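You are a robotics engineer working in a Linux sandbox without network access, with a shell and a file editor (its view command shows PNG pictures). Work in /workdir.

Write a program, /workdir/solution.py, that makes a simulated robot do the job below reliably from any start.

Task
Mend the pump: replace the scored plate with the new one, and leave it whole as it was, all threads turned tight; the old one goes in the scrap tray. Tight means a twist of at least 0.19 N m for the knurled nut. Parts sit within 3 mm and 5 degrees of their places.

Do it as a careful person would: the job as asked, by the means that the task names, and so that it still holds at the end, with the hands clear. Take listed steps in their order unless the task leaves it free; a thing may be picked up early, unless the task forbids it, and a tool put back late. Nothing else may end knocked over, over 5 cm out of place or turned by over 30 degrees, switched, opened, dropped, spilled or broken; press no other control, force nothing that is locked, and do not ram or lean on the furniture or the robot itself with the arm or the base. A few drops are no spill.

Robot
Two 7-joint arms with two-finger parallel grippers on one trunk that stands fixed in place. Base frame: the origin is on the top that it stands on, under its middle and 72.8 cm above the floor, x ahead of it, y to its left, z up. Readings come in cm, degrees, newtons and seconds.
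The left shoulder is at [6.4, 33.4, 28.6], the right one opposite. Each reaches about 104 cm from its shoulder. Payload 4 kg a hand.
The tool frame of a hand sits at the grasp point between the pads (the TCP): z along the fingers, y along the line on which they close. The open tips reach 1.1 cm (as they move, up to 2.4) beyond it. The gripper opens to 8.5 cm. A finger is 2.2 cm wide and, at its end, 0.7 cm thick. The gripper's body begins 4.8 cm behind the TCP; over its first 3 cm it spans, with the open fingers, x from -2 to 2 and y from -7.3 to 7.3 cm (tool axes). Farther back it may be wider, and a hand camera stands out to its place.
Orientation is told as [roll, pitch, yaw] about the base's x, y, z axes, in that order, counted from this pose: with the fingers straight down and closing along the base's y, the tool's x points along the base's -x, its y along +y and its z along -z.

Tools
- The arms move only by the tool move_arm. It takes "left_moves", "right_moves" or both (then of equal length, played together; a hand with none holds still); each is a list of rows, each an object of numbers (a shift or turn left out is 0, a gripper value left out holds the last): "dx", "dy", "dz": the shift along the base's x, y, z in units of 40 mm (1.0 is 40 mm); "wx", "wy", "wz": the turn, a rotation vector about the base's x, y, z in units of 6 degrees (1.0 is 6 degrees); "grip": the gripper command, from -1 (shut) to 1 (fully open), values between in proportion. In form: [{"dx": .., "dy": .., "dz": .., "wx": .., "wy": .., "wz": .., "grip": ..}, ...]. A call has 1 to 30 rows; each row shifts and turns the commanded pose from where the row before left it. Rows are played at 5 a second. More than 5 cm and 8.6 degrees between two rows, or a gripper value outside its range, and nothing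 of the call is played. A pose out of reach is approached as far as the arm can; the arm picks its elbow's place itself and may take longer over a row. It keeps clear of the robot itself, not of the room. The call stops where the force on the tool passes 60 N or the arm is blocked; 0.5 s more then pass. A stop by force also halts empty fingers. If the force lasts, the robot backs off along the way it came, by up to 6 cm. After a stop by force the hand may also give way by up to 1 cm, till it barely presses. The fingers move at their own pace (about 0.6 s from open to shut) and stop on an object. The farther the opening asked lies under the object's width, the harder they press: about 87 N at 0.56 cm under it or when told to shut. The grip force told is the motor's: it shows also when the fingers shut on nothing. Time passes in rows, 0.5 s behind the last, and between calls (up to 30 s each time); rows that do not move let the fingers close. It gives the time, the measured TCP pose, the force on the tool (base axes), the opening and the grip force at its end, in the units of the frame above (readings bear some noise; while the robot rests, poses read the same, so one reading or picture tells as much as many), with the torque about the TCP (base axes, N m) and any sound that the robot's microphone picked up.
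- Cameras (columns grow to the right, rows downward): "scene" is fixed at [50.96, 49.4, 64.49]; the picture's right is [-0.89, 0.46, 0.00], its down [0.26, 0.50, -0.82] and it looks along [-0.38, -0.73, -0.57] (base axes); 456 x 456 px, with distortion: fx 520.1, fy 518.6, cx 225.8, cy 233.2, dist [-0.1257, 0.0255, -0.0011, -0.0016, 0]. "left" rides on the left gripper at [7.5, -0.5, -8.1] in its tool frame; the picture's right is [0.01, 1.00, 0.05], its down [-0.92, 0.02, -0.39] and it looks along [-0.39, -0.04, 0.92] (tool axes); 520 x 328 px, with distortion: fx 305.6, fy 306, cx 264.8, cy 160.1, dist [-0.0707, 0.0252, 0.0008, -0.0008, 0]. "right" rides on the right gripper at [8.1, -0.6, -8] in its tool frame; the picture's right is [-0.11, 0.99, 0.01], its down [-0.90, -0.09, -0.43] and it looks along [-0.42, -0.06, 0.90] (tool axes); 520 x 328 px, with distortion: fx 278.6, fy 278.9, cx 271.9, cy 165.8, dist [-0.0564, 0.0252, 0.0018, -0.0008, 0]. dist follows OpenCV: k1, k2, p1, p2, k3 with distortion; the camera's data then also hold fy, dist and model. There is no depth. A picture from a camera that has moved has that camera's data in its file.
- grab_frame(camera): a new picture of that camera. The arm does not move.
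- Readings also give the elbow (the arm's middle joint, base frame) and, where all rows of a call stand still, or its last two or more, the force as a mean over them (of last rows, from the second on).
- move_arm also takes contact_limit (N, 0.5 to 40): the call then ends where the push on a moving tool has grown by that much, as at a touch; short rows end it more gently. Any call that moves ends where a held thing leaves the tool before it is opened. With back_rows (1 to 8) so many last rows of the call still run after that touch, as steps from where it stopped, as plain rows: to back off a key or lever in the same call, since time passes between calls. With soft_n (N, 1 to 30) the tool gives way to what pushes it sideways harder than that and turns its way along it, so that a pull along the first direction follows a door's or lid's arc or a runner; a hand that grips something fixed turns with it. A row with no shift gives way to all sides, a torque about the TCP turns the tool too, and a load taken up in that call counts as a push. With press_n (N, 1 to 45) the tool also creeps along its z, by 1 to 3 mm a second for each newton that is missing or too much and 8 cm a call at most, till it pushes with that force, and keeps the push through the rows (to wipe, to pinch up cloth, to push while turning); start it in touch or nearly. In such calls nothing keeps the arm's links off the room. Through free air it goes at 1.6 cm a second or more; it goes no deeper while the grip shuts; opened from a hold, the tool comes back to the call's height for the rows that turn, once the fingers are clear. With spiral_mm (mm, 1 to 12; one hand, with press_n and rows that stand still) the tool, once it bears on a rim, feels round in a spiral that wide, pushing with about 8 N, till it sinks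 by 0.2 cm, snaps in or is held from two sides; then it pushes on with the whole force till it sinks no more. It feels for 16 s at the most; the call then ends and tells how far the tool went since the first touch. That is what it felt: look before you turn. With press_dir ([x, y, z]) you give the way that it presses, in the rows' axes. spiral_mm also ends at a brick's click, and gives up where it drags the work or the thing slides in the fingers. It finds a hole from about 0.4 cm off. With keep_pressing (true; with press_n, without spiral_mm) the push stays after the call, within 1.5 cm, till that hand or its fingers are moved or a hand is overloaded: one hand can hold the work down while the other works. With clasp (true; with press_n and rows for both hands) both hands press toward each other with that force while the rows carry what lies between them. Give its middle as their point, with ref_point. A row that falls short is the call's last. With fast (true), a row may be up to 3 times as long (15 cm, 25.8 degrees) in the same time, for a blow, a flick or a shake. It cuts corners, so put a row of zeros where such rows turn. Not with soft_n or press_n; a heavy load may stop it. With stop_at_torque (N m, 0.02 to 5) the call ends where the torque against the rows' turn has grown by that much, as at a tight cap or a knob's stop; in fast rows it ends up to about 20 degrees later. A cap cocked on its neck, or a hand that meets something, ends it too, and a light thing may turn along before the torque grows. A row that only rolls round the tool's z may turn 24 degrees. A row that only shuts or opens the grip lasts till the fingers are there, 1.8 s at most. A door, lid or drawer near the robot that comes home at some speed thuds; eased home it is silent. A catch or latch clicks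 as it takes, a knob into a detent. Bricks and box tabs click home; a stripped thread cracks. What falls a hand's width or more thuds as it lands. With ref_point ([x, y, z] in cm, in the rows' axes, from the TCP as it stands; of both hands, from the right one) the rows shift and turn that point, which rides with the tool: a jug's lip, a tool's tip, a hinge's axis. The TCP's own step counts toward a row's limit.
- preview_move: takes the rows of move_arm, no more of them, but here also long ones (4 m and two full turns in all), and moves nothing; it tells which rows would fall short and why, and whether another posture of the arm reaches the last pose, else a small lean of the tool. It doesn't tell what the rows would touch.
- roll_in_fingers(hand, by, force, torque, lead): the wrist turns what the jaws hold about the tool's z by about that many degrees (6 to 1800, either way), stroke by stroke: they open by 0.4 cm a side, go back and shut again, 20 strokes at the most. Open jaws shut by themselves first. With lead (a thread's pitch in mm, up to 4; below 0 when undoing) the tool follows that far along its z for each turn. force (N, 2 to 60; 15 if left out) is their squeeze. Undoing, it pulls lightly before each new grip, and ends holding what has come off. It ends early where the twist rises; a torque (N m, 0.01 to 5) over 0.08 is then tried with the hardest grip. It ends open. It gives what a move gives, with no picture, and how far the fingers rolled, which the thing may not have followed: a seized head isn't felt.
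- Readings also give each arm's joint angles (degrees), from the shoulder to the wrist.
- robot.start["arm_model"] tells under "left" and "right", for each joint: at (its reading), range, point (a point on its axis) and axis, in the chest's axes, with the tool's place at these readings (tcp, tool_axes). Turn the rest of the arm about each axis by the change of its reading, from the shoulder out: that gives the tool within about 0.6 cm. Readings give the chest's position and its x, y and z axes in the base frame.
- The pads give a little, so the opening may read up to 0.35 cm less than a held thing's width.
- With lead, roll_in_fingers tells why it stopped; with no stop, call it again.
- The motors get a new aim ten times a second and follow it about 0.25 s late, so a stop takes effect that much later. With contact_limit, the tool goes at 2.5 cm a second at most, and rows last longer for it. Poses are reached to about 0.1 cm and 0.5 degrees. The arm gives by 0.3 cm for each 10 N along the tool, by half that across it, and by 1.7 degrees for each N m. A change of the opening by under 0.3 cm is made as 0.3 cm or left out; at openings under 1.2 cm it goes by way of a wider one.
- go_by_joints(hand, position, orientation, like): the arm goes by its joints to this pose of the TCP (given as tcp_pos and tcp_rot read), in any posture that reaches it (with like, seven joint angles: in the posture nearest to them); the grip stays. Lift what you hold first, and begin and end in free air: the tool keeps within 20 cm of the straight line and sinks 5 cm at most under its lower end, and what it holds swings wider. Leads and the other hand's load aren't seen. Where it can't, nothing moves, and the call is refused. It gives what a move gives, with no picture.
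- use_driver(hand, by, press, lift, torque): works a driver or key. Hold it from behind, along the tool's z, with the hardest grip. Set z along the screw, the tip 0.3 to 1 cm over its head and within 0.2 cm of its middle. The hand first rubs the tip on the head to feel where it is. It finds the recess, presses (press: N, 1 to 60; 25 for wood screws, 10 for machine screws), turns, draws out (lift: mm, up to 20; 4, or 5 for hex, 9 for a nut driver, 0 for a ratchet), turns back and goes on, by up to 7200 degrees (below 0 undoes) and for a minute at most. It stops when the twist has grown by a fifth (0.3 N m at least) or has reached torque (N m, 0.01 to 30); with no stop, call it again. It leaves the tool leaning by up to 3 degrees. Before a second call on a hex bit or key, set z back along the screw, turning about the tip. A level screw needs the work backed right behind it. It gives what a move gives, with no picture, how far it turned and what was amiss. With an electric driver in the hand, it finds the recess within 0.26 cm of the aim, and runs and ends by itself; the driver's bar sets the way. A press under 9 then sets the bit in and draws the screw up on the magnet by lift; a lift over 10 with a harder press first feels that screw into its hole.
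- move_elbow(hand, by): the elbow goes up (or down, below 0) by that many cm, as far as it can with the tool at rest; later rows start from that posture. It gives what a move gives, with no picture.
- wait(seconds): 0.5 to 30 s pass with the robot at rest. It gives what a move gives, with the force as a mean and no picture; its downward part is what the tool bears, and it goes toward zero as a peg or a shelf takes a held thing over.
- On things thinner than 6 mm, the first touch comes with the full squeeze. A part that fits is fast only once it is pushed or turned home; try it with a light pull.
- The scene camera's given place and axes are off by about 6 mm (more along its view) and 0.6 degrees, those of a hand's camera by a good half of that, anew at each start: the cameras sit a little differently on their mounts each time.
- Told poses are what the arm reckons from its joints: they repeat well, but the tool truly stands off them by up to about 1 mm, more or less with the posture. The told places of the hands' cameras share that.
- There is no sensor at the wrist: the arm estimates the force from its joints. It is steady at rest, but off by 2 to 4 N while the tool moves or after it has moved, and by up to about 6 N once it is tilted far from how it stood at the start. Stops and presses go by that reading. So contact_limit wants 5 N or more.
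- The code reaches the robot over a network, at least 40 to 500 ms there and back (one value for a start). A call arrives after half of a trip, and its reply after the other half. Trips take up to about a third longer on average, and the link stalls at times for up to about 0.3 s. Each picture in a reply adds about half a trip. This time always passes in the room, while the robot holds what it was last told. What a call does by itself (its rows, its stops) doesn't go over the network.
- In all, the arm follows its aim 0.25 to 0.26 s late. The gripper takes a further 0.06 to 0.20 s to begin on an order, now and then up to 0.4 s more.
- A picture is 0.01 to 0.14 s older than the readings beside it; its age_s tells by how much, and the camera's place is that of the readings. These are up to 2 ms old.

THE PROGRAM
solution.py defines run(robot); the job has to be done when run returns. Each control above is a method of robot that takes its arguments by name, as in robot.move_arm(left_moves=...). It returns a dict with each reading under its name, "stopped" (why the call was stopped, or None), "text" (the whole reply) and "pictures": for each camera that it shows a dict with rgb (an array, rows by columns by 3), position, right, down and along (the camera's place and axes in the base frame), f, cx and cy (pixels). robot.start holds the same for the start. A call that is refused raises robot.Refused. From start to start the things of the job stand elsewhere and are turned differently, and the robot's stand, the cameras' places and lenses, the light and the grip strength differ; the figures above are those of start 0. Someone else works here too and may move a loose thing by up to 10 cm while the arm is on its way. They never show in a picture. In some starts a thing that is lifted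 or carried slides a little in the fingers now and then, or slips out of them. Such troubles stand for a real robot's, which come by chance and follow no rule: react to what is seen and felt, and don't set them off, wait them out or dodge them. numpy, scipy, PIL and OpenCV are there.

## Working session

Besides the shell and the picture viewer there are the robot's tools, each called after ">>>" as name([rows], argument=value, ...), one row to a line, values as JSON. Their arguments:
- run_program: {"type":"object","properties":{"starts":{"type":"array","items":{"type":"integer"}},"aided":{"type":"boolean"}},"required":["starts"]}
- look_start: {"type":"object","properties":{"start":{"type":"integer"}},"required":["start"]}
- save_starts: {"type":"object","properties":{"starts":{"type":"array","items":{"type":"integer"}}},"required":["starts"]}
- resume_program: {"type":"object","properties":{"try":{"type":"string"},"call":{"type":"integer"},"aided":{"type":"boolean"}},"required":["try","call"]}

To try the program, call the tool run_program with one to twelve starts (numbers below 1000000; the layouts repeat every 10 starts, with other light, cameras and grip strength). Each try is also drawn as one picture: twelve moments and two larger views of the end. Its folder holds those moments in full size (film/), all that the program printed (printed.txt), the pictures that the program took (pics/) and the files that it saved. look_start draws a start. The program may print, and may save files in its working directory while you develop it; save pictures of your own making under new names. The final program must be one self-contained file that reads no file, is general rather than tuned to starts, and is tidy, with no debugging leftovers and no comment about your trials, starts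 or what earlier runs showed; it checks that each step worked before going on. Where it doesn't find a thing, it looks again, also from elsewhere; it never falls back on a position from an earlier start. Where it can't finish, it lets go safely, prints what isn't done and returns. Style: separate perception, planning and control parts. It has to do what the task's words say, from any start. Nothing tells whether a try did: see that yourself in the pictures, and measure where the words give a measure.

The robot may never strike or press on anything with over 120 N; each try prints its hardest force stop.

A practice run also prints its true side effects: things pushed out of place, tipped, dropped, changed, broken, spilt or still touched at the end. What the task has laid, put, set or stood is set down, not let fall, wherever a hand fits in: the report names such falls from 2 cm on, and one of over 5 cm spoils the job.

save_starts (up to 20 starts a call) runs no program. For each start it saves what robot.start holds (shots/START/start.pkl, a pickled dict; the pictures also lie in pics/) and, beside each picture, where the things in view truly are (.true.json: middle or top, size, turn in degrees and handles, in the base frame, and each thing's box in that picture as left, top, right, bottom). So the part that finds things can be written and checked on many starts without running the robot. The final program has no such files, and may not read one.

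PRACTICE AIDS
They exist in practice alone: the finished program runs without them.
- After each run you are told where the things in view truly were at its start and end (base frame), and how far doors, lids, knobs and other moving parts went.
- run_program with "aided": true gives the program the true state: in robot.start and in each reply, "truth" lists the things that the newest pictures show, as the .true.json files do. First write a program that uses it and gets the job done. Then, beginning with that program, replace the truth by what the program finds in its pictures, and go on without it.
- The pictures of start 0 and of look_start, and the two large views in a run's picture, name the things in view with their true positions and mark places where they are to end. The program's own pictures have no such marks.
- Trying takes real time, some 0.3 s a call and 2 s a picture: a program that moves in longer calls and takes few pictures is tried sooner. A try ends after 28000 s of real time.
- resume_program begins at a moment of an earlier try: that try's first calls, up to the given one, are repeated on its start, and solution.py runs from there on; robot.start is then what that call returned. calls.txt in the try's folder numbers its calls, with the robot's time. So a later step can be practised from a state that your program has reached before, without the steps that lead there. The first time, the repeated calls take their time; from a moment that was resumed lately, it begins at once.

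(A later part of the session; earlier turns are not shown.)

```bash
cd /workdir; cat src/p3_scene.py
```

```text
def calibrate(sightings, shape, pose, leeway):
    """Find how a camera truly sits, from the poses that a shape seems to have in its views.

    The shape stands upright near the pose, at the pose's height. The leeway is how far its size
    may be off. Gives the camera's correction, the shape's true pose and its relative size.
    """
    marks = [view.edges_of(shape, seen)[:, 0] for view, seen in sightings]
    pixels = [view.project(apply(seen, points)) for (view, seen), points in zip(sightings, marks)]

    def unpack(values):
        values = values * [0.3, 0.3, 0.4, 0.5, 0.5, 0.5, 1, 1, 3, leeway]
        return nudged(np.eye(4), values), shift(*values[6:8]) @ pose @ turn(z=values[8]), 1 + values[9]

    def misfit(values):
        correction, true_pose, size = unpack(values)
        gaps = [view.project(apply(true_pose, size * points), view.told_pose @ correction) - seen
                for (view, _), points, seen in zip(sightings, marks, pixels)]
        return np.concatenate([values, *[8 * gap.ravel() / np.sqrt(len(gap)) for gap in gaps]])

    return unpack(least_squares(misfit, np.zeros(10)).x)


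class Map:
    """The cells of all maps of the bench."""
    STEP = 0.4
    PLACES = lattice(np.arange(-50, 100, STEP), np.arange(-115, 115, STEP))
    SIZE = PLACES.shape[:2]

    @staticmethod
    def cells(points):
        return tuple(np.clip((points[..., k] - Map.PLACES[0, 0, k]) / Map.STEP + 0.5, 0, Map.SIZE[k] - 1).astype(int)
                     for k in (0, 1))

    @staticmethod
    def paint(layer, corners, value):
        cv2.fillConvexPoly(layer, cv2.convexHull(np.stack(Map.cells(corners)[::-1], -1).astype(np.int32)), value)

    @staticmethod
    def distance_to(mask):
        return distance_to(mask) * Map.STEP

    @staticmethod
    def relief(things, level):
        """The height of the topmost of the things at each cell."""
        layer = np.full(Map.SIZE, level, np.float32)
        bodies = [apply(thing.pose, prism.corners) for thing in things for prism in thing.shape.solids]
        for corners in sorted(bodies, key=lambda body: body[:, 2].max()):
            Map.paint(layer, corners, float(corners[:, 2].max()))
        return layer


def headroom(layer, poses, points):
    """The least height of the points over the layer of a map, at each of the poses."""
    placed = apply(poses, points)
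    return (placed[..., 2] - layer[Map.cells(placed)]).min(-1)


class BenchMap:
    """Where the bench ends, and where something unknown stands on it."""

    def __init__(self):
        self.inside = np.ones(Map.SIZE, bool)
        self.looks, self.plain = np.zeros(Map.SIZE), np.zeros(Map.SIZE)

    @property
    def cluttered(self):
        return self.plain <= 0.4 * self.looks + 0.3

    @property
    def free(self):
        opened = ndimage.binary_opening(self.inside & ~self.cluttered, np.ones((5, 5)))
        return large_patches(opened, 60 / Map.STEP ** 2)

    def heights(self, front):
        """How high the clutter may rise: a small patch gently from all its rim.

        A broad one is taken for the leaflet's stand, which leans back from the front and has sheer sides.
        """
        plain = large_patches(ndimage.binary_opening(~self.cluttered, np.ones((5, 5))), 60 / Map.STEP ** 2)
        depth = Map.distance_to(plain)
        broad = ~plain & (Map.distance_to(Map.distance_to(plain | ~self.inside) > 7.5) < 13)
        labels, count = ndimage.label(large_patches(broad, 60 / Map.STEP ** 2), np.ones((3, 3)))
        for patch in labels == np.arange(1, count + 1)[:, None, None]:
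            places = Map.PLACES[patch]
            across = np.linalg.eigh(np.cov(places.T))[1][:, 0]
            forward = bearing(across * (across @ (front - places.mean(0))))
            for step, way in itertools.product(range(1, 17), direction(forward + np.array([-15, 15]))):
                depth[patch] = np.maximum(depth[patch], (step + 1) * patch[Map.cells(places + step * way)])
        return (~plain * np.minimum(1.5 + 1.8 * depth, 30)).astype(np.float32)

    def add(self, view, level, things):
        """Take in a view; near and steep looks count most, and what the known things hide not at all."""
        places = at_height(Map.PLACES, level)
        cells, distance = view.cells(places), length(places - view.eye)
        steep = distance < 2 * (view.eye[2] - level)
        weight = view.sight_past(things)[cells] * steep * (60 / np.maximum(distance, 30)) ** 2
        self.looks += weight
        self.plain += weight * view.plain[cells]
        view.forget()

    def declare(self, things, margin, plain):
        mask = Map.distance_to(Map.relief(things, -np.inf) > -np.inf) <= margin
        self.looks[mask], self.plain[mask] = 8, 8 * plain

    def stations(self, near):
        """Places to look at for a search of the bench, the nearest first."""
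        places = near[:2] + disc_of_points(96, 24)
        return places[Map.distance_to(self.free)[Map.cells(places)] < 7]

    def find_borders(self, views, level, anchors):
        """Find the rectangle of long straight edges round the anchors, which are on the bench."""
        places = Map.PLACES[::3, ::3]
        points = at_height(places, level)
        tones = np.array([np.log(cv2.GaussianBlur(view.image, (0, 0), 2.5)[view.cells(points)] + 0.1) for view in views])
        unseen = ndimage.binary_dilation([~view.sees(points) for view in views], np.ones((1, 3, 3)))
        slopes = np.array([np.ma.median(np.ma.array(slope, mask=np.repeat(unseen[..., None], 3, 3)), 0).filled(0)
                           for slope in np.gradient(tones, axis=(1, 2))])
        normals = direction(np.arange(360))
        offsets = (anchors @ normals.T).max(0) + 4
        lengths = []
        for normal, offset in zip(normals, offsets):
            across, along = (length(np.tensordot(way, slopes, 1)) for way in (normal, normal[::-1] * [1, -1]))
            beyond = (places @ normal - offset) / (3 * Map.STEP)
            votes = beyond[(across > 0.009) & (across > 3 * along) & (beyond > 0)]
            lengths.append(3 * Map.STEP * np.bincount(votes.astype(int), minlength=1))
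        first = np.reshape([found.max() for found in lengths], (4, 90)).sum(0).argmax()
        for side in range(first, 360, 90):
            borders = 3 * Map.STEP * np.flatnonzero(lengths[side] > max(30, 0.7 * lengths[side].max()))
            self.inside &= Map.PLACES @ normals[side] < offsets[side] + (borders[0] if len(borders) else 5)


@dataclass(eq=False)
class Thing:
    name: str
    shape: Shape = None
    pose: np.ndarray = None

    @property
    def centre(self):
        return apply(self.pose, self.shape.middle[None])[0]


ROBOT = Thing("robot", Shape(TRUNK), np.eye(4))


@dataclass(eq=False)
class Part(Thing):
    design: Design = None
    scale: float = 1.0
    state: str = "seated"  # or "loose", "held", "lost"
    spin: float = 0.0  # how it was turned in its seat
    fell: bool = False  # since it was last held

    @property
    def is_round(self):
        return bool(self.design.tipped)

    @property
    def is_nut(self):
        return self.design.prisms is NUT

    @property
    def width(self):
        return self.design.width * self.scale

    @property
    def wriggle(self):
        """By how many degrees it is wriggled for each cm that it is moved to and fro."""
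        return 50 if self.is_round else 6

    @property
    def seat(self):
        return frame(self.design.seat[:3, :3], self.design.seat[:3, 3] * self.scale) @ turn(z=self.spin)

    def width_in(self, grasps):
        """Its size between the fingers: across it, or from face to face."""
        return np.where(np.abs(grasps[..., 2, 1]) > 0.7, self.shape.height, self.width)

    def twins(self, pose):
        """The poses in which it looks the same as in this one, which comes first."""
        return pose @ turn(z=np.arange(0, 360, self.design.period))

    def twin_near(self, pose, other):
        return min(self.twins(pose), key=lambda twin: difference(twin, other)[1])


# How far a pose may be off in a fit: along x, y and z, and about them.
FLAT = (0.5, 0.5, 0.02, 0, 0, 5)
FIXED = (0.01, 0.01, 0, 0, 0, 0)
STEADY = (0.3, 0.3, 0.05, 1, 1, 4)
FREE = (0.7, 0.7, 0.7, 10, 10, 10)
# The support from which a match is worth a closer look, is believed where it was expected, is believed
# anywhere, and needs no rival tried.
HINTED, SEEN, SURE, BEYOND_DOUBT = 0.2, 0.33, 0.48, 0.6


def distinct(matches, gap):
    """The matches worth a closer look, but for those that lie within the gap of an earlier one."""
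    kept = []
    for match in matches:
        if match.support > HINTED and all(difference(match.pose, other.pose)[0] > gap for other in kept):
            kept.append(match)
    return kept


class Scene:
    """What is known of the things on the bench."""

    def __init__(self):
        self.level, self.scale = 0.0, 1.0
        self.bench = BenchMap()
        self.pump, self.tray = Thing("pump"), Thing("scrap tray")
        self.parts = {name: Part(name, design=design) for name, design in DESIGNS.items()}
        self.parts["new plate"].state = "lost"
        self.assemblies = {}
        self.resize(1.0)

    def resize(self, factor):
        self.scale *= factor
        self.assemblies.clear()
        self.pump.shape = Shape([prism.scaled(self.scale) for prism in PUMP_BASE])
        for part in self.parts.values():
            part.scale, part.shape = self.scale, Shape([prism.scaled(self.scale) for prism in part.design.prisms])

    def parts_that_are(self, *states):
        return [part for part in self.parts.values() if part.state in states]

    def things(self, without=()):
        """All that stands in a known place."""
        things = [self.pump, self.tray, *self.parts_that_are("seated", "loose")]
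        return [thing for thing in things if thing.pose is not None and thing not in without]

    def around(self, pose, without):
        """The things that may hide something at this pose."""
        near = [thing for thing in self.things() if length(thing.centre - pose[:3, 3]) < thing.shape.radius + 9]
        return [thing for thing in near + self.parts_that_are("held") if thing not in without]

    @property
    def over_pump(self):
        """The parts that may hide the pump, but don't sit in it."""
        return [part for part in self.parts_that_are("loose", "held") if length((part.centre - self.pump.centre)[:2]) < 7
                or part.state == "held"]

    @property
    def assembly(self):
        """The pump with what sits in it, as one shape."""
        seated = tuple(self.parts_that_are("seated"))
        if seated not in self.assemblies:
            prisms = [prism.placed(part.seat) for part in seated for prism in part.shape.prisms]
            self.assemblies[seated] = Shape(self.pump.shape.prisms + prisms)
        return self.assemblies[seated]

    def map_bench(self, views, things):
        """Map the bench anew, with these things known to stand on it."""
        things, self.bench = [ROBOT, *things], BenchMap()
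        anchors = np.vstack([*COLUMNS.values(), *[thing.centre[:2] for thing in things]])
        self.bench.find_borders([view for view in views if view.eye[2] > 45], self.level, anchors)
        for view in views:
            self.bench.add(view, self.level, things)
        self.declare(things, 1.0, True)

    def declare(self, things, margin, plain):
        self.bench.declare(things, margin, plain)
        self.clutter = self.bench.heights(np.zeros(2) if self.pump.pose is None else self.pump.centre[:2])

    def note_obstacle(self, part, pose):
        """Something unknown kept the part from coming down at this pose."""
        self.declare([replace(part, pose=pose)], 0, False)

    def note_spin(self, part):
        """Keep how a round part is turned in its seat, so that it goes back the same."""
        if part.is_round and part.state == "seated":
            part.spin = heading(inverse(self.pump.pose @ part.design.seat) @ part.pose)
            self.assemblies.clear()

    def drop(self, part, pose):
        """Take a part to have fallen straight down from this pose."""
        seat = self.seat_of(part)
        level = Map.relief(self.things([part]), self.level)[Map.cells(pose[:3, 3])]
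        if length((pose - seat)[:2, 3]) < 0.3:
            level = seat[2, 3] + THREAD_LENGTH * part.is_nut
        part.pose, part.state, part.fell = shift(z=level - pose[2, 3]) @ pose, "lost", True

    def on_bench(self, pose):
        return shift(*pose[:2, 3], self.level) @ turn(z=heading(pose))

    def stand_pump(self, pose):
        """Take the pump to stand here, with its parts in their seats."""
        self.pump.pose = pose
        for part in self.parts_that_are("seated"):
            part.pose = pose @ part.seat

    def forget_pump(self):
        for thing in [self.pump, *self.parts_that_are("seated")]:
            thing.pose = None

    def move_pump(self, pose):
        motion = pose @ inverse(self.pump.pose)
        for thing in [self.pump, *self.parts_that_are("seated")]:
            thing.pose = motion @ thing.pose

    def seat_of(self, part):
        """Where the part belongs. The idler's teeth have to follow the drive gear's."""
        seat, drive = self.pump.pose @ part.seat, self.parts["drive gear"]
        if part.name == "idler gear" and drive.state == "seated":
            drive_seat = self.seat_of(drive)
            return seat @ turn(z=heading(inverse(drive.twin_near(drive.pose, drive_seat)) @ drive_seat))
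        return seat

    def rise_of(self, part):
        return part.pose[2, 3] - self.seat_of(part)[2, 3]

    def is_in_seat(self, part):
        """Whether the part is home; a nut may still be high on its stud."""
        offset = part.pose[:2, 3] - self.seat_of(part)[:2, 3]
        allowed = THREAD_LENGTH + 0.25 if part.is_nut else 0.25
        return length(offset) < 0.3 and abs(self.rise_of(part)) < allowed and tilt(part.pose) < 5

    def is_at(self, part, place):
        if place == "seat" or part.state != "loose":
            return place == "seat" and part.state == "seated"
        if place == "bench":
            apart = length(apply(self.pump.pose, self.pump.shape.hull) - apply(part.pose, part.shape.hull)[:, None])
            return tilt(part.pose) < 8 and part.pose[2, 3] < self.level + 0.5 and apart.min() > 1
        corners = apply(inverse(self.tray.pose) @ part.pose, part.shape.corners)
        return np.all(np.abs(corners) < self.tray.shape.corners.max(0))

    def sightings(self, shape, views, level, yaws):
        """Poses where several distant views seem to show a shape, the likeliest first."""
        places = at_height(Map.PLACES[::3, ::3], level)
        seen = np.array([view.sees(places + UP) for view in views])
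        votes = (seen & np.array([view.colours[shape.colour][view.cells(places + UP)] >= 1 for view in views])).sum(0)
        places = places[distance_to((votes >= 2) & (votes > 0.3 * seen.sum(0))) < 3.5]
        matches = []
        for view in views:
            matches += [fit(shape, pose, [view], (1, 1, 0.05, 3, 3, 5), reach=7)
                        for pose in search(shape, [view], places, turn(z=yaws), 3 * Map.STEP, 2)]
            view.forget()

        def backing(match):
            return sum(other.support ** 3 for other in matches if difference(match.pose, other.pose)[0] < 4)

        return [match.pose for match in distinct(sorted(matches, key=lambda match: -backing(match) * match.support), 6)]

    def match_pump(self, view, radius, yaws, spread):
        """The best match of the whole pump near its known pose."""
        places = at_height(self.pump.pose[:2, 3] + disc_of_points(radius, 0.7), self.level)
        starts = search(self.assembly, [view], places, turn(z=heading(self.pump.pose) + np.array(yaws)), 0.7, 2)
        return best_of(improved(Match(start, 0), self.assembly, [view], spread, self.over_pump) for start in starts)

    def pump_sightings(self, views):
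        """The pump's pose as each of the views shows it. While it is whole, they also tell which way round it is."""
        found = [(view, self.match_pump(view, 3, (-4, 0, 4), FREE)) for view in views]
        found = [(view, match.pose) for view, match in found if match.support > SURE]
        ways = (0, 180) if self.parts["coupling"].state == "seated" else (0,)
        matches = max(([fit(self.assembly, pose @ turn(z=way), [view], FREE) for view, pose in found] for way in ways),
                      key=lambda group: sum(match.support for match in group))
        return [(view, match.pose) for (view, _), match in zip(found, matches)]

    def spot_pump(self, view):
        """Update the pump's pose. The parts have play, so the last word is the base's own edges'."""
        match = fit(self.assembly, self.on_bench(self.pump.pose), [view], FLAT, self.over_pump)
        if match.support < SURE:
            match = improved(match, self.assembly, [view], (0.8, 0.8, 0.02, 0, 0, 8), self.over_pump)
        if match.support < SURE:
            match = best_of([match, self.match_pump(view, 11, np.arange(-60, 61, 6), FLAT)])
        if match.support < SEEN:
            return False
        self.move_pump(match.pose)
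        around = self.around(match.pose, [self.pump])
        self.move_pump(fit(self.pump.shape, match.pose, [view], (0.05, 0.05, 0.01, 0, 0, 0.3), around, 3).pose)
        return True

    def shows_pump(self, view):
        """Whether what little may show of the pump past a held plate is where it is expected."""
        match = fit(self.assembly, self.pump.pose, [view], FLAT, self.over_pump)
        return match.support > HINTED and np.all(np.array(difference(match.pose, self.pump.pose)) < (0.15, 1))

    def pump_stands_flat(self, view):
        match = fit(self.assembly, self.pump.pose, [view], FREE, self.over_pump)
        return match.support > SEEN and np.all(np.array(difference(match.pose, self.pump.pose)) < (0.3, 1.5))

    def match_in_seat(self, part, view):
        """The best match of the part upright on its studs or its pin, at about its known height."""
        seat = self.seat_of(part)
        around = self.around(seat, [part])
        spins = [0] if part.is_nut or not part.is_round else np.arange(0, part.design.period, 9)
        rises = [0, -0.15, 0.15] if part.is_nut else [0]
        starts = [shift(*seat[:2, 3], part.pose[2, 3] + rise) @ turn(z=heading(part.twin_near(seat, part.pose)) + spin)
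                  for spin in spins for rise in rises]
        spread = (0.02, 0.02, 0.3, 0, 0, 0) if part.is_nut else (0.1, 0.1, 0.03, 0, 0, 5)
        return best_of(fit(part.shape, start, [view], spread, around, 4) for start in starts)

    def ground_for(self, part):
        """The map of the heights that the part could lie at. A small one fits under overhangs."""
        relief = Map.relief(self.things([part, *self.parts_that_are("loose")]), self.level)
        return ndimage.grey_erosion(relief, 3) if part.is_round else relief

    def at_rest(self, part, eye):
        """The part resting on level ground, where it would look much the same to the eye."""
        tilts = np.array([0, 180, *(part.design.tipped or [90])])
        righting = turn(*unit(np.cross(UP, part.pose[:3, 2] + [1e-6, 0, 0])) * min(tilts - tilt(part.pose), key=abs))
        resting = replace(part, pose=standing(part.shape, righting @ part.pose[None])[0])
        level, ray = self.ground_for(part)[Map.cells(part.centre)], part.centre - eye
        place = eye + ray * (level + resting.centre[2] - eye[2]) / ray[2]
        return replace(part, pose=shift(*place[:2], level) @ resting.pose)

    def can_lie(self, part, around):
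        """Whether the part would rest on something here. The leaflet's drawings and the old plate's scores don't count."""
        corners, cell = apply(part.pose, part.shape.corners), Map.cells(part.centre)
        under = Map.relief(around, self.level)[Map.cells(np.vstack([apply(part.pose, part.shape.hull), part.centre]))]
        highest = max(under.max() + 0.8, self.level + 4 * (self.clutter[cell] > 0 or not part.is_round))
        core = apply(part.pose, part.shape.core)
        sunk = np.any([thing.shape.contains(apply(inverse(thing.pose), core)) for thing in [*around, ROBOT]], 0)
        on_scores = any(thing.name == "scored plate" and length(thing.centre - part.centre) < 3.2 for thing in around)
        return (self.level - (0.3 if part.is_round else 0.7) < corners[:, 2].min() < highest and sunk.mean() < 0.2
                and not (part.is_round and self.clutter[cell] > 10) and not (part.is_nut and on_scores))

    def match_loose(self, part, start, views):
        """The match of the part from this pose on, if it can lie there; on level ground if that fits."""
        around = self.around(start, [part])
        free = improved(fit(part.shape, start, views, FREE, around), part.shape, views, FREE, around)
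        resting = self.at_rest(replace(part, pose=free.pose), np.mean([view.eye for view in views], 0))
        spins = turn(z=np.arange(0, part.design.period, 20 if part.is_round else 180))
        level = best_of(fit(part.shape, resting.pose @ spin, views, FLAT, around, pivot=shift(*resting.centre))
                        for spin in spins)
        matches = [level, free] if level.support > 0.85 * free.support else [free, level]
        return next((match for match in matches if self.can_lie(replace(part, pose=match.pose), around)), best_of([]))

    def locate(self, part, views, near, radius):
        """The best matches of the part in some views, within the radius of a point.

        The smaller the radius, the more of the ways in which it may lie are tried in full.
        """
        blinded = [view.without(self.things([part])) for view in views]
        ground, matches = self.ground_for(part), []
        for attitudes, step in likely_attitudes(part):
            step, count, per_place = (step, 9, 3) if radius > 3 else (0.6 * step, 16, 16)
            places = near[:2] + disc_of_points(radius, step)
            places = places[self.bench.inside[Map.cells(places)] & (self.clutter[Map.cells(places)] < 20)]
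            starts = search(part.shape, blinded, at_height(places, ground[Map.cells(places)]),
                            standing(part.shape, attitudes), step, count, ground, per_place)
            if not matches and length((near - self.seat_of(part)[:3, 3])[:2]) < 1.5:  # it may be stuck on its pins
                starts += list(shift(z=np.arange(4)) @ self.seat_of(part))
            for start in starts:
                match = self.match_loose(part, start, views)
                own = fit(part.shape, match.pose, blinded, FIXED, self.around(start, [part]))
                matches.append(Match(match.pose, np.sqrt(match.support * own.support)))
            if best_of(matches).support > BEYOND_DOUBT:
                break
        return distinct(sorted(matches, key=lambda match: -match.support), 4)

    def place(self, part, pose):
        part.pose = pose if part.pose is None else part.twin_near(pose, part.pose)
        part.state = "seated" if self.is_in_seat(part) else "loose"

    def spot(self, part, view):
        """Update the part's pose and state from a close view. Tells whether it was seen about where it was."""
        if length((part.pose - self.seat_of(part))[:2, 3]) < 1 and tilt(part.pose) < 10:
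            match = self.match_in_seat(part, view)
        else:
            match = fit(part.shape, part.pose, [view], STEADY, self.around(part.pose, [part]), pivot=shift(*part.centre))
        needed = HINTED if part.state == "seated" else SEEN
        if match.support < (HINTED if part.state == "seated" else BEYOND_DOUBT):
            rival = self.match_loose(part, part.pose, [view])
            if rival.support > max(match.support + 0.08, SEEN):
                match = rival
        if match.support > needed:
            self.place(part, match.pose)
        return match.support > needed

    def spot_neighbours(self, part, views):
        """Update the poses of the loose parts that a fallen one may have struck."""
        for other in self.parts_that_are("loose"):
            if other is not part and length(other.centre - part.centre) < 16:
                unmoved = fit(other.shape, other.pose, views, STEADY, self.around(other.pose, [other]))
                if unmoved.support < SEEN:
                    moved = best_of(self.locate(other, views, other.centre, 8))
                    if moved.support > SURE:
                        self.place(other, moved.pose)

    def spot_held(self, part, view, tool):
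        """Update the pose of a part in the fingers, where it may have slid or swung. Tells whether it was seen."""
        pads = tool @ shift(z=fingertip(part.width_in(inverse(part.pose) @ tool)) - part.design.pinch)
        spin = 0 if part.is_nut else 5 if part.is_round else 1
        match = fit(part.shape, part.pose, [view], (0.1, 0.1, 0.03, 0.2, 0.3, spin), pivot=pads)
        slides = [(0, 0, 0)] if match.support > SURE else itertools.product((0, -0.4, 0.4), (0, 0.4), (0, -8, 8))
        slid = best_of(fit(part.shape, pads @ shift(x, 0, z) @ turn(y=swing) @ inverse(pads) @ part.pose, [view],
                           (0.5, 0.1, 0.5, 2, 8, spin), reach=8, pivot=pads) for x, z, swing in slides)
        match = slid if slid.support > match.support + 0.04 else match
        if match.support > HINTED:
            part.pose = match.pose
        return match.support > HINTED

    def spot_tray(self, views):
        """Find the tray as the rectangle over which the views show red, both at its foot and at its rim."""
        levels = np.array([at_height(Map.PLACES, self.level + height) for height in (0, TRAY_HEIGHT)])
        seen = np.array([view.sees(levels).all(0) for view in views])
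        red = (seen & np.array([ndimage.binary_fill_holes(view.colours["red"])[view.cells(levels)].all(0)
                                for view in views])).sum(0)
        mask = ndimage.binary_opening(ndimage.binary_closing(red > 0.5 * seen.sum(0), np.ones((5, 5))), np.ones((3, 3)))
        found = []
        for outline in cv2.findContours(mask.astype(np.uint8), cv2.RETR_EXTERNAL, cv2.CHAIN_APPROX_SIMPLE)[0]:
            outline = Map.PLACES[outline[:, 0, 1], outline[:, 0, 0]].astype(np.float32)
            centre, sides, yaw = cv2.minAreaRect(outline)
            if 16 < max(sides) < 32 and 8 < min(sides) < 20 and cv2.contourArea(outline) > 0.6 * np.prod(sides):
                found.append((shift(*centre, self.level) @ turn(z=yaw + 90 * np.argmax(sides)), sorted(sides)[::-1]))
        if found:
            self.tray.pose, sides = min(found, key=lambda item: difference(item[0], self.pump.pose)[0])
            self.tray.shape = tray_shape(*sides)
        return bool(found)


def likely_attitudes(part):
    """The ways in which a part can lie, the likelier first, each with the spacing of the places to try."""
    if part.is_round:
        spins = turn(z=np.arange(0, part.design.period, 15 if part.design.period < 100 else 30))
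        tips = [turn(z=yaw) @ turn(y=tip) for yaw in range(0, 360, 15) for tip in part.design.tipped]
        return [(np.vstack([spins, turn(x=180) @ spins, *[tip @ spins[::2] for tip in tips]]), 0.4)]
    leans = [turn(y=pitch) @ turn(x=roll) for pitch in range(-40, 41, 20) for roll in (0, 25, 50, 70, 90)]
    return [(turn(z=np.arange(0, 180, 6)), 0.7), (np.vstack([turn(z=np.arange(0, 360, 10)) @ lean for lean in leans]), 1.0)]


def standing(shape, attitudes):
    x, y, _ = apply(attitudes, shape.middle[None])[:, 0].T
    return shift(-x, -y, -apply(attitudes, shape.corners)[..., 2].min(1)) @ attitudes
```

```bash
cd /workdir; cat src/p4_plan.py
```

```text
# ======================================================================================
# Planning
# ======================================================================================
# Costs are weighed against each other as cm of travel; what can't be done costs infinitely much.

def ramp(value, easy, limit):
    """A cost that is nil up to the easy value, grows toward the limit, and is infinite past it."""
    share = (value - easy) / (limit - easy)
    return np.where(share > 1, np.inf, 20 * np.maximum(share, 0) ** 2)


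def wrist_of(hand, tools):
    """The wrist's place from the shoulder."""
    return tools[..., :3, 3] - WRIST_TO_TCP * tools[..., :3, 2] - at_height(COLUMNS[hand], SHOULDER_LEVEL)


def twist_of(hand, tools):
    """The way that the hand's camera faces, from the way that the arm points."""
    return wrapped(heading(tools @ FINGERS_DOWN) - bearing(wrist_of(hand, tools)))


def posture_cost(hand, tools):
    """How near the arm comes to its limits, and to the trunk, with its elbow up."""
    wrist = wrist_of(hand, tools)
    span, outward = length(wrist), unit(wrist[..., :2])
    kink = np.arccos(np.clip((FOREARM ** 2 + span ** 2 - UPPER_ARM ** 2) / (2 * FOREARM * span), -1, 1))
    slope = np.arcsin(wrist[..., 2] / span) - kink
    forearm = at_height(outward * np.cos(slope)[..., None], np.sin(slope))
    bend = np.degrees(np.arccos(np.clip((forearm * tools[..., :3, 2]).sum(-1), -1, 1)))
    other = sum(COLUMNS.values()) - COLUMNS[hand]
    to_pole, to_column = (length(place - outward * np.clip(outward @ place, 0, length(wrist[..., :2]))[..., None])
                          for place in (-COLUMNS[hand], other - COLUMNS[hand]))
    gripper = apply(tools, np.array([[2.0, 0.0, -9.0]]))[..., 0, :2] - other
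    lean = tilt(tools @ FINGERS_DOWN)
    return (ramp(span, 29, 25.5) + ramp(span, 69.5, 72.3) + ramp(bend, 24, 11) + ramp(bend, 100, 114)
            + ramp(np.abs(twist_of(hand, tools)) + lean / 2, 135, 165) + ramp(np.abs(bearing(wrist)), 140, 170)
            + ramp(to_pole, 9, 5.5) + ramp(to_column, 14, 10.5) + ramp(length(gripper), 14.8, 13.8)
            + ramp(lean, 45, 62) + 0.3 * lean)


def finger_points(opening):
    """Points on the ends of the fingers, in the tool's frame."""
    inner, tip = opening / 2, fingertip(opening)
    profile = [(inner, tip), (inner + 0.7, tip), (inner + 1.1, tip - 1.9), (inner + 1.55, tip - 2.9),
               (inner + 2.0, tip - 3.8), (inner + 2.6, tip - 4.4), (inner + 3.1, tip - 5.0)]
    return np.array([(x, side * y, z) for x in np.linspace(-1.1, 1.1, 4) for side in (-1, 1) for y, z in profile])


HAND_POINTS = np.vstack([  # the gripper's body, the camera, and the wrist
    at_height(lattice([-2.0, 2.0], np.linspace(-7.3, 7.3, 9)), -4.8).reshape(-1, 3),
    at_height(lattice(np.linspace(4.5, 10.3, 4), [-2.0, 0.0, 2.0]), -6.8).reshape(-1, 3),
    *[at_height(4.8 * direction(np.arange(0, 360, 45)), z) for z in (-9.0, -17.0, -26.0, -35.0)],
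])
TO_TRUNK = Map.distance_to(Map.relief([ROBOT], 0) > 100)


def widened(layer, radius):
    size = 2 * round(radius / Map.STEP) + 1
    return cv2.dilate(layer, cv2.getStructuringElement(cv2.MORPH_ELLIPSE, (size, size)))


class Terrain:
    """What the tool has to keep clear of: the known things, and as much as unknown clutter could rise."""

    def __init__(self, scene, without=(), ghosts=()):
        bench = scene.bench
        self.known = Map.relief([*scene.things(without), *ghosts, ROBOT], scene.level)
        self.near = widened(self.known, 0.8)
        self.clutter = scene.level + widened(scene.clutter, 1.6)
        self.tops = widened(np.where(self.known < 100, self.known, scene.level), 1.2)
        self.feared = np.maximum(self.tops, self.clutter)
        self.room = Map.distance_to(~bench.free | (self.known > scene.level + 0.1))
        self.inland = Map.distance_to(~bench.inside) - Map.distance_to(bench.inside)

    def cost(self, hand, tools, opening):
        """The cost of having the tool at each of these poses."""
        costs = np.array(posture_cost(hand, tools))
        usable, fingers = np.isfinite(costs), finger_points(opening)
        over_clutter = headroom(self.clutter, tools[usable], HAND_POINTS)
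        costs[usable] += (ramp(headroom(self.known, tools[usable], fingers), -0.1, -0.35)
                          + 5 * (headroom(self.near, tools[usable], fingers) < -0.35)
                          + ramp(headroom(self.near, tools[usable], HAND_POINTS), 1.2, 0.3)
                          + 4 * np.maximum(1.5 - over_clutter, 0) + ramp(over_clutter, -8, -14))
        return costs

    def opening_at(self, tool, width):
        """How wide the fingers can stand at this pose, round something of this width."""
        roomy = widened(self.known, Map.STEP)
        gaps = [gap for gap in (1.6, 2.4) if headroom(roomy, tool, finger_points(width + gap)) > -0.1]
        return min(width + max(gaps, default=0.9), FULLY_OPEN)

    def above(self, tools, opening, load, wary=True):
        """The tool's poses, raised till the hand and its load are clear of the things; if wary, of clutter too."""
        points = np.vstack([finger_points(opening), HAND_POINTS, load])
        return shift(z=np.maximum(1.5 - headroom(self.feared if wary else self.tops, tools, points), 0)) @ tools

    def route(self, hand, start, goal, opening, load):
        """The tool's way to a goal: round the arm's own column, and over what stands between.

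        A load may slip, so it stays low, and over bare bench where it can.
        """
        best, least = None, np.inf
        for bulge in disc_of_points(22, 5.5):
            tools = swing(hand, start, goal, bulge)
            if len(load):
                tools[1:-1, 2, 3] = 0
            heights = self.above(tools, opening, load)[:, 2, 3]
            tools[:, 2, 3] = ndimage.maximum_filter1d(ndimage.grey_closing(heights, 9), 3)
            way, under = np.vstack([[start], tools, [goal]]), Map.cells(tools[:, :3, 3])
            hand_gaps, load_gaps = (ramp(TO_TRUNK[Map.cells(apply(tools[1:-1], points))].min(1, initial=9), 3, 0.1)
                                    for points in (HAND_POINTS, load))
            strain = np.minimum(hand_gaps, 100).sum() + np.minimum(posture_cost(hand, tools[2:-2]), 1000).max(initial=0)
            risk = 2 * heights.max() + (self.room[under] < 1).sum() + 0.1 * np.maximum(8 - self.inland[under], 0).sum()
            cost = length(np.diff(way[:, :3, 3], axis=0)).sum() + load_gaps.sum() + strain + risk * (1 if len(load) else 0.1)
            if cost < least:
                best, least = way, cost
        return best


def swing(hand, start, goal, bulge):
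    """Close poses from the start to the goal as the arm's joints would pass them, but for a sideways bulge."""
    ends = np.array([start, goal])
    wrists, twists = wrist_of(hand, ends)[:, :2], twist_of(hand, ends)
    azimuths = bearing(wrists)
    leans = turn(z=-azimuths) @ ends @ FINGERS_DOWN @ turn(z=-twists)
    values = np.column_stack([length(wrists), azimuths, twists, ends[:, 2, 3],
                              Rotation.from_matrix(leans[:, :3, :3]).as_rotvec(degrees=True)])
    count = 3 + int(np.abs(values[1] - values[0]) @ [1, 1, 0.15, 0, 0.3, 0.3, 0] + 2 * length(bulge))
    radius, azimuth, twist, height, *lean = np.linspace(*values, count).T
    tools = turn(z=azimuth) @ turn(*lean) @ turn(z=twist) @ FINGERS_DOWN
    wrists = COLUMNS[hand] + radius[:, None] * direction(azimuth) + np.outer(np.sin(np.linspace(0, np.pi, count)), bulge)
    tools[:, :3, 3] = at_height(wrists + WRIST_TO_TCP * tools[:, :2, 2], height)
    return tools


def upper_side(part, up):
    """The bearing, in its own frame, of the side of a tipped part that points most along a vector."""
    if part.is_round:
        return bearing(up) * (length(up[:2]) > 0.08)
    return np.copysign(90, up[1])


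def grasps_of(part, spins=range(0, 360, 15), leans=None):
    """The ways to take the part across, and their costs. The hand can lean about the line on which it closes.

    Where room is short, the fingers may hold a thick plate by its upper part, and a round part by their corners.
    """
    design = part.design
    if part.is_round:
        leans = leans or (np.arange(-180, 180, 7.5) if tilt(part.pose) > 20 else np.arange(-45, 46, 15))
        choices = spins, leans, [0], [0], [0, 0.5, -0.5] if tilt(part.pose) > 20 else [0]
    else:
        choices = [0, 180], np.arange(-40, 41, 5), [0, 2, -2, 4, -4], {0, max(part.shape.height - 0.7, 0)}, [0]
    spin, lean, along, shallow, aside = np.array(list(itertools.product(*choices)), float).T
    pinch, (cosine, sine) = np.where(aside, 0.3, design.pinch), direction(lean).T
    low, high = design.grip_level * part.scale, design.grip_top * part.scale
    depth = pinch * np.abs(cosine) + 1.1 * np.abs(sine)
    level = low + depth + shallow
    if part.is_round:
        level = np.where(cosine > -0.3, np.minimum(level, high - 0.45), np.maximum(high - depth - 0.1, low + 0.3))
    grasps = (shift(along, 0, level) @ turn(z=spin) @ turn(y=lean) @ FINGERS_DOWN
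              @ shift(aside, 0, pinch - fingertip(part.width)))
    x, y, z = apply(inverse(grasps), part.shape.corners).T
    clash = ((np.abs(x) < 1.05) & (np.abs(y) > part.width / 2 + 0.15) & (z < fingertip(part.width) - 0.05)).any(0)
    return grasps[~clash], (0.7 * np.abs(lean) + 3 * along ** 2 + 30 * shallow + 40 * np.abs(aside))[~clash]


def face_grasps_of(part, side):
    """The ways to take a part that has this side up from face to face, and their costs."""
    alongs, leans = ([0], range(-30, 31, 15)) if part.is_round else ([0, 2, -2, 4, -4], range(-40, 41, 10))
    along, lean = np.array(list(itertools.product(alongs, leans)), float).T
    tip = -0.6 if part.is_round else part.width / 2 - 1.2
    on_side = turn(y=-90) @ turn(z=-side) @ shift(*-part.shape.middle)
    grasps = (inverse(on_side) @ shift(0, along, tip) @ turn(x=lean) @ turn(z=[90, -90])[:, None] @ FINGERS_DOWN
              @ shift(z=-fingertip(part.shape.height)))
    return grasps.reshape(-1, 4, 4), np.tile(150 + 0.7 * np.abs(lean) + 3 * along ** 2, 2)


@dataclass
class Move:
    """One carry of a part: by which hand, held how, and to where."""
    cost: float
    hand: str = None
    grasp: np.ndarray = None
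    goal: np.ndarray = None
    place: str = None  # "seat", "tray" or "bench"; none for a slide or a shove


def cheapest(moves):
    return min(moves, key=lambda move: move.cost, default=Move(np.inf))


class Planner:
    """Chooses hands, grasps, viewpoints and places on the bench."""
    CHANGE_OF_HANDS, CHANGE_OF_GRASP, TURNED_ROUND = 25, 70, 120

    def __init__(self, scene):
        self.scene = scene
        self.reserved = {}  # room on the bench that is kept for a part
        self.refused = []  # poses of a hand where something went wrong

    def costs(self, terrain, hand, tools, opening):
        costs = terrain.cost(hand, tools, opening)
        for other, pose in self.refused:
            alike = (length((tools - pose)[..., :2, 3]) < 3) & (length((tools - pose)[..., :3, 0]) < 0.4)
            costs = costs + 40 * alike * (other == hand)
        return costs

    def holding_costs(self, terrain, hand, part, poses, grasps):
        """The cost of each of the grasps of a part, at a pose or at each of several."""
        tools, widths = poses[..., None, :, :] @ grasps, part.width_in(grasps)
        costs = np.zeros(tools.shape[:-2])
        for width in np.unique(widths):
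            costs[..., widths == width] = self.costs(terrain, hand, tools[..., widths == width, :, :], width + 0.9)
        return costs

    def bare_spot(self, hand, tool):
        """The tool's pose for a touch of the bare bench near the pump, with the fingers nearly shut."""
        terrain = Terrain(self.scene)
        places = Map.PLACES[::5, ::5][terrain.room[::5, ::5] > 0]
        facings = turn(z=bearing(places - COLUMNS[hand]) + twist_of(hand, tool))
        tools = shift(*places.T, self.scene.level + fingertip(3.0)) @ facings @ FINGERS_DOWN
        costs = (self.costs(terrain, hand, tools, 3.0) + length(places - self.scene.pump.centre[:2])
                 + ramp(terrain.room[Map.cells(places)], 8, 4))
        return tools[costs.argmin()]

    def viewpoint(self, hand, tool, mount, load, target, distance, facing=None):
        """The cost and the tool's pose of a look at the target, past any load; if it can be, from a given side."""
        aim = unit(np.array([0.55 * bool(len(load)), 0, 1]))
        facings = np.arange(0, 360, 15.0)
        leans = turn(*disc_of_points(38, 12.5).T)
        attitudes = (leans[:, None] @ turn(z=facings) @ FINGERS_DOWN).reshape(-1, 4, 4)
        terrain, options = Terrain(self.scene), []
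        wanted = heading(tool @ FINGERS_DOWN) if facing is None else facing
        for farther in (0, 5, 12):
            aimed_at = apply(attitudes @ mount, aim[None] * (distance + farther))[:, 0]
            tools = shift(*(target - aimed_at).T) @ attitudes
            raised = terrain.above(tools, FULLY_OPEN, load)[:, 2, 3] - tools[:, 2, 3]
            costs = (self.costs(terrain, hand, tools, FULLY_OPEN) + 2 * farther + 6 * raised
                     + (0.04 if facing is None else 0.3) * np.abs(wrapped(heading(tools @ FINGERS_DOWN) - wanted)))
            options.append((costs.min(), shift(z=raised[costs.argmin()]) @ tools[costs.argmin()]))
        return min(options, key=lambda option: option[0])

    def goals(self, part, place):
        """The poses that the part may end in, in its seat or in the tray, and their costs."""
        if place == "seat":
            poses = part.twins(self.scene.seat_of(part))
            return poses, self.TURNED_ROUND * (np.arange(len(poses)) > 0) * (not part.is_nut)
        tray = self.scene.tray
        x, y, yaw, half_turn = np.array(list(itertools.product(range(-2, 3), (-0.5, 0, 0.5), (-6, 0, 6), (0, 180)))).T
        poses = shift(x, y, TRAY_WALL) @ turn(z=yaw + half_turn)
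        leeway = (tray.shape.corners.max(0) - np.abs(apply(poses, part.shape.corners)))[..., :2].min((1, 2))
        return tray.pose @ poses, ramp(leeway, 2.5, 1.0) + np.abs(x) + 4 * np.abs(y) + 0.5 * np.abs(yaw)

    def berths(self, part, terrain, near, side):
        """Poses on the free bench for the part, and their costs.

        One that has tipped this side up may be let go aslant, to settle by itself, or be laid on its side first.
        """
        slants, slant_costs = np.array([(0, 0)] if tilt(part.pose) < 40 else [(0, 0), (50, 40)] if not part.is_round
                                       else [(0, 0), (14, 20), (28, 60), (90, 110), (180, 300)]).T
        yaws = np.arange(0, 360, 30 if part.is_round else 15) + heading(part.pose) + side
        attitudes = standing(part.shape, (turn(z=yaws)[:, None] @ turn(y=-slants) @ turn(z=-side)).reshape(-1, 4, 4))
        places = Map.PLACES[::5, ::5][terrain.room[::5, ::5] > 3]
        haul, brink = (1.0, 20) if part.is_round else (0.5, 10)  # what can roll stays near, and well inland
        hurdles = widened(terrain.clutter, 3)
        costs = (sum(haul * length(places - point[:2]) + hurdles[Map.cells(np.linspace(point[:2], places, 30))].max(0)
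                     for point in near)
                 + np.maximum(brink - terrain.inland[Map.cells(places)], 0)
                 + np.maximum(10 - TO_TRUNK[Map.cells(places)], 0) + 2 * np.maximum(COLUMNS["left"][0] - places[:, 0], 0))
        poses = shift(*places.T, self.scene.level)[:, None] @ attitudes
        room = np.column_stack([terrain.room[Map.cells(places[:, None] + hull[:, :2])].min(1)
                                for hull in apply(attitudes, part.shape.hull)])
        costs = (costs[:, None] + ramp(room, 5, 1.5) + np.tile(slant_costs, len(yaws))).ravel()
        usable = np.argsort(costs)[:np.isfinite(costs).sum()]
        return poses.reshape(-1, 4, 4)[usable], costs[usable]

    def move(self, part, place, hand_in_use, grasp=None, gone=()):
        """The next carry that brings the part toward a place; by way of the bench, if one grasp won't do.

        A part that is already held comes with its grasp. For a later carry, some things will be gone.
        """
        terrain = Terrain(self.scene, [part, *gone])

        def departures_with(spins):
            if grasp is not None:
                return {hand_in_use: (grasp[None], np.zeros(1))}
            ways, costs = map(np.concatenate, zip(grasps_of(part, spins), face_grasps_of(part, spins[0])))
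            return {hand: shortlist(ways, costs + self.holding_costs(terrain, hand, part, part.pose, ways)
                                    + self.CHANGE_OF_HANDS * (hand != hand_in_use)) for hand in COLUMNS}

        side = upper_side(part, part.pose[2])
        departures = departures_with(side + np.arange(0, 360, 15))
        best, arrivals, near = Move(np.inf), None, [part.centre]
        if place != "bench" and tilt(part.pose) < 40:
            goals, goal_costs = shortlist(*self.goals(part, place), 90)
            best = cheapest(self.carries(terrain, part, departures, goals, goal_costs, place))
            grasps, grasp_costs = grasps_of(part)
            arrivals = {hand: shortlist(grasps, grasp_costs + self.CHANGE_OF_GRASP + (
                self.holding_costs(terrain, hand, part, goals, grasps) + goal_costs[:, None]).min(0))
                for hand in COLUMNS}
            near.append(goals[0, :3, 3])
        elif part.is_round and tilt(part.pose) >= 40:  # it is turned over in the plane of its easiest grasp
            easiest = min(departures.values(), key=lambda departure: departure[1][0])[0][0]
            side = bearing(0.01 * easiest[:, 0] - easiest[:, 2])
            departures = departures_with([side, side + 180])
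            onward = grasps_of(part, [side, side + 180], [0, 37.5, -52.5, -67.5, 127.5, -150])
            arrivals = dict.fromkeys(COLUMNS, shortlist(*onward, 36))
        ghosts = [ghost for other, ghost in self.reserved.items() if other is not part]
        for kept_free in (ghosts, []):
            if best.cost > (self.CHANGE_OF_GRASP if kept_free is ghosts else 1000):
                berths = self.berths(part, Terrain(self.scene, [part], kept_free), near, side)
                best = cheapest([best, self.by_bench(terrain, part, departures, *berths, arrivals)])
        return best

    def carries(self, terrain, part, departures, goals, goal_costs, place):
        """The best carry to each of the goals."""
        moves = [[Move(np.inf)] for _ in goals]
        for hand, (grasps, grasp_costs) in departures.items():
            costs = self.holding_costs(terrain, hand, part, goals, grasps) + grasp_costs + goal_costs[:, None]
            for options, goal, row in zip(moves, goals, costs):
                options.append(Move(row.min(), hand, grasps[row.argmin()], goal, place))
        return [cheapest(options) for options in moves]

    def by_bench(self, terrain, part, departures, berths, berth_costs, arrivals):
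        """The best carry to a berth from where one of the arrivals, if any are given, can take the part on."""
        best = Move(np.inf)
        unavoidable = sum(min(costs[0] for _, costs in leg.values()) for leg in (departures, arrivals) if leg)
        for first in range(0, len(berths), 200):
            goals, costs = berths[first:first + 200], berth_costs[first:first + 200]
            if costs[0] + unavoidable >= best.cost:
                break
            if arrivals:
                costs = np.array([move.cost for move in self.carries(terrain, part, arrivals, goals, costs, "bench")])
            best = cheapest([best, *self.carries(terrain, part, departures, goals, costs, "bench")])
        return best

    def reserve(self, errands, hand):
        """Keep room on the bench for the parts that will need it on their way. Tells whether there is a way for all."""
        self.reserved.clear()
        moves = []
        for part, place in errands:
            moves.append(self.move(part, place, hand, gone=self.scene.parts_that_are("seated")))
            if moves[-1].place == "bench":
                fingers = [] if part.is_round else [block(3, part.width + 4, 0, 1, "grey")]
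                self.reserved[part] = Thing(part.name, Shape(part.shape.solids + fingers), moves[-1].goal)
        return all(np.isfinite(move.cost) for move in moves)

    def strokes(self, terrain, hand, nut, pose):
        """The tool's poses along the longest turn that a hand can give a nut at this pose, anticlockwise."""
        facings = bearing(pose[:2, 3] - COLUMNS[hand]) + np.arange(-150, 151, 6)
        height = nut.design.grip_level * nut.scale + fingertip(nut.width)
        tools = shift(*pose[:3, 3] + UP * height) @ turn(z=facings) @ FINGERS_DOWN
        runs = ndimage.label(self.costs(terrain, hand, tools, nut.width + 0.9) < 35)[0]
        tools = tools[runs == 1 + np.bincount(runs, minlength=2)[1:].argmax()]
        spare = max(len(tools) - 41, 0) // 2
        return tools[spare:spare + 41]

    def station_cost(self, terrain, hand, pose):
        """How awkward it would be for one hand to work upright on the pump at this pose."""
        cost = 0
        for part in map(self.scene.parts.get, ("first nut", "second nut", "scored plate")):
            if part.is_nut:
                tools = self.strokes(terrain, hand, part, pose @ part.seat)
                cost += ramp(len(tools), 30, 15)
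            else:
                tools = pose @ part.seat @ shortlist(*grasps_of(part), 2)[0]
            lifted = shift(z=[0, 9])[:, None] @ tools
            cost += self.costs(terrain, hand, lifted, part.width + 0.9).max(0).min(initial=np.inf)
        return cost

    def station(self):
        """The hand that is to work on the pump, and where the pump should stand for it."""
        pump = self.scene.pump
        terrain = Terrain(self.scene, [pump, *self.scene.parts_that_are("seated")])
        changes = sorted(itertools.product(disc_of_points(12, 1.5), range(-45, 46, 15)),
                         key=lambda change: 2 * length(change[0]) + 0.3 * abs(change[1]))
        best = Move(np.inf)
        for offset, yaw in changes:
            pose, effort = shift(*offset) @ pump.pose @ turn(z=yaw), 2 * length(offset) + 0.3 * abs(yaw)
            effort += 20 * (effort > 0)
            if effort >= best.cost:
                break
            option = cheapest(Move(effort + self.station_cost(terrain, hand, pose), hand, goal=pose) for hand in COLUMNS)
            if option.cost < best.cost and (not effort or self.can_slide(terrain, pose, option.hand)):
                best = option
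        return best

    def can_slide(self, terrain, goal, hand):
        pump = self.scene.pump
        room = terrain.room[Map.cells(apply(between(pump.pose, goal, np.linspace(0, 1, 6)), pump.shape.hull))].min(1)
        return room.min() >= min(room[0], 2) - 0.5 and np.isfinite(self.slide(terrain, goal, hand).cost)

    def slide(self, terrain, goal, hand_in_use):
        """How to slide the closed pump to a pose by its cover."""
        cover, poses = self.scene.parts["cover"], between(self.scene.pump.pose, goal, np.linspace(0, 1, 6))
        grasps, grasp_costs = grasps_of(cover)
        options = []
        for hand in COLUMNS:
            costs = self.holding_costs(terrain, hand, cover, poses @ cover.seat, grasps).max(0) + grasp_costs
            options.append(Move(costs.min() + self.CHANGE_OF_HANDS * (hand != hand_in_use), hand,
                                grasps[costs.argmin()], goal))
        return cheapest(options)

    def shove(self, part, hand_in_use):
        """How the fingertips can bring a hemmed-in part toward open bench: from behind it, or by bearing on its top."""
        terrain, hull = Terrain(self.scene, [part]), apply(part.pose, part.shape.hull)
        walls = (terrain.known > hull[:, 2].min() + 0.4) | ~self.scene.bench.free
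        room = Map.distance_to(walls) - Map.distance_to(~walls)
        to_part = Map.distance_to(Map.relief([part], -np.inf) > -np.inf)
        top = apply(part.pose, 2 * part.shape.middle[None])[0] if tilt(part.pose) < 50 else part.centre + UP * part.width / 2
        attitudes = (turn(*disc_of_points(30, 15).T)[:, None] @ turn(z=np.arange(0, 360, 30)) @ FINGERS_DOWN
                     @ shift(z=-fingertip(NEARLY_SHUT))).reshape(-1, 4, 4)
        options = []
        for angle, distance in itertools.product(heading(part.pose) + np.arange(0, 360, 15), (3, 6, 10)):
            way = at_height(direction(angle), 0.0)
            rooms = np.minimum(room[Map.cells(hull + np.linspace(0, distance, 8)[:, None, None] * way)], 3)
            from_trunk = np.minimum(TO_TRUNK[Map.cells(part.centre + np.outer([0, distance], way))], 16)
            gain = (rooms[-1] - rooms[0]).mean() + (rooms[-1].min() - rooms[0].min()) / 2 + np.diff(from_trunk)[0] / 7
            if gain <= 0 or rooms.min() < min(rooms[0].min(), 0.5) - 0.5:
                continue
            trail = part.centre - np.arange(0, 12, 0.2)[:, None] * way
            behind = trail[np.argmax(to_part[Map.cells(trail)] > 1.6)]
            behind[2] = hull[:, 2].min()
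            for touch, reach, doubt in ((behind, distance + 0.5, 0), (top, distance, 15)):
                tools = shift(*(touch + np.outer([0, reach / 2, reach], way)).T)[:, None] @ turn(z=angle) @ attitudes
                for hand in COLUMNS:
                    costs = self.costs(terrain, hand, tools, NEARLY_SHUT).max(0) + doubt + 2 * distance - 25 * gain
                    options.append(Move(costs.min() + self.CHANGE_OF_HANDS * (hand != hand_in_use), hand,
                                        inverse(part.pose) @ tools[0, costs.argmin()], shift(*reach * way) @ part.pose))
        return cheapest(options)


def shortlist(poses, costs, count=30):
    best = np.argsort(costs, kind="stable")[:max(1, min(count, np.isfinite(costs).sum()))]
    return poses[best], costs[best]
```

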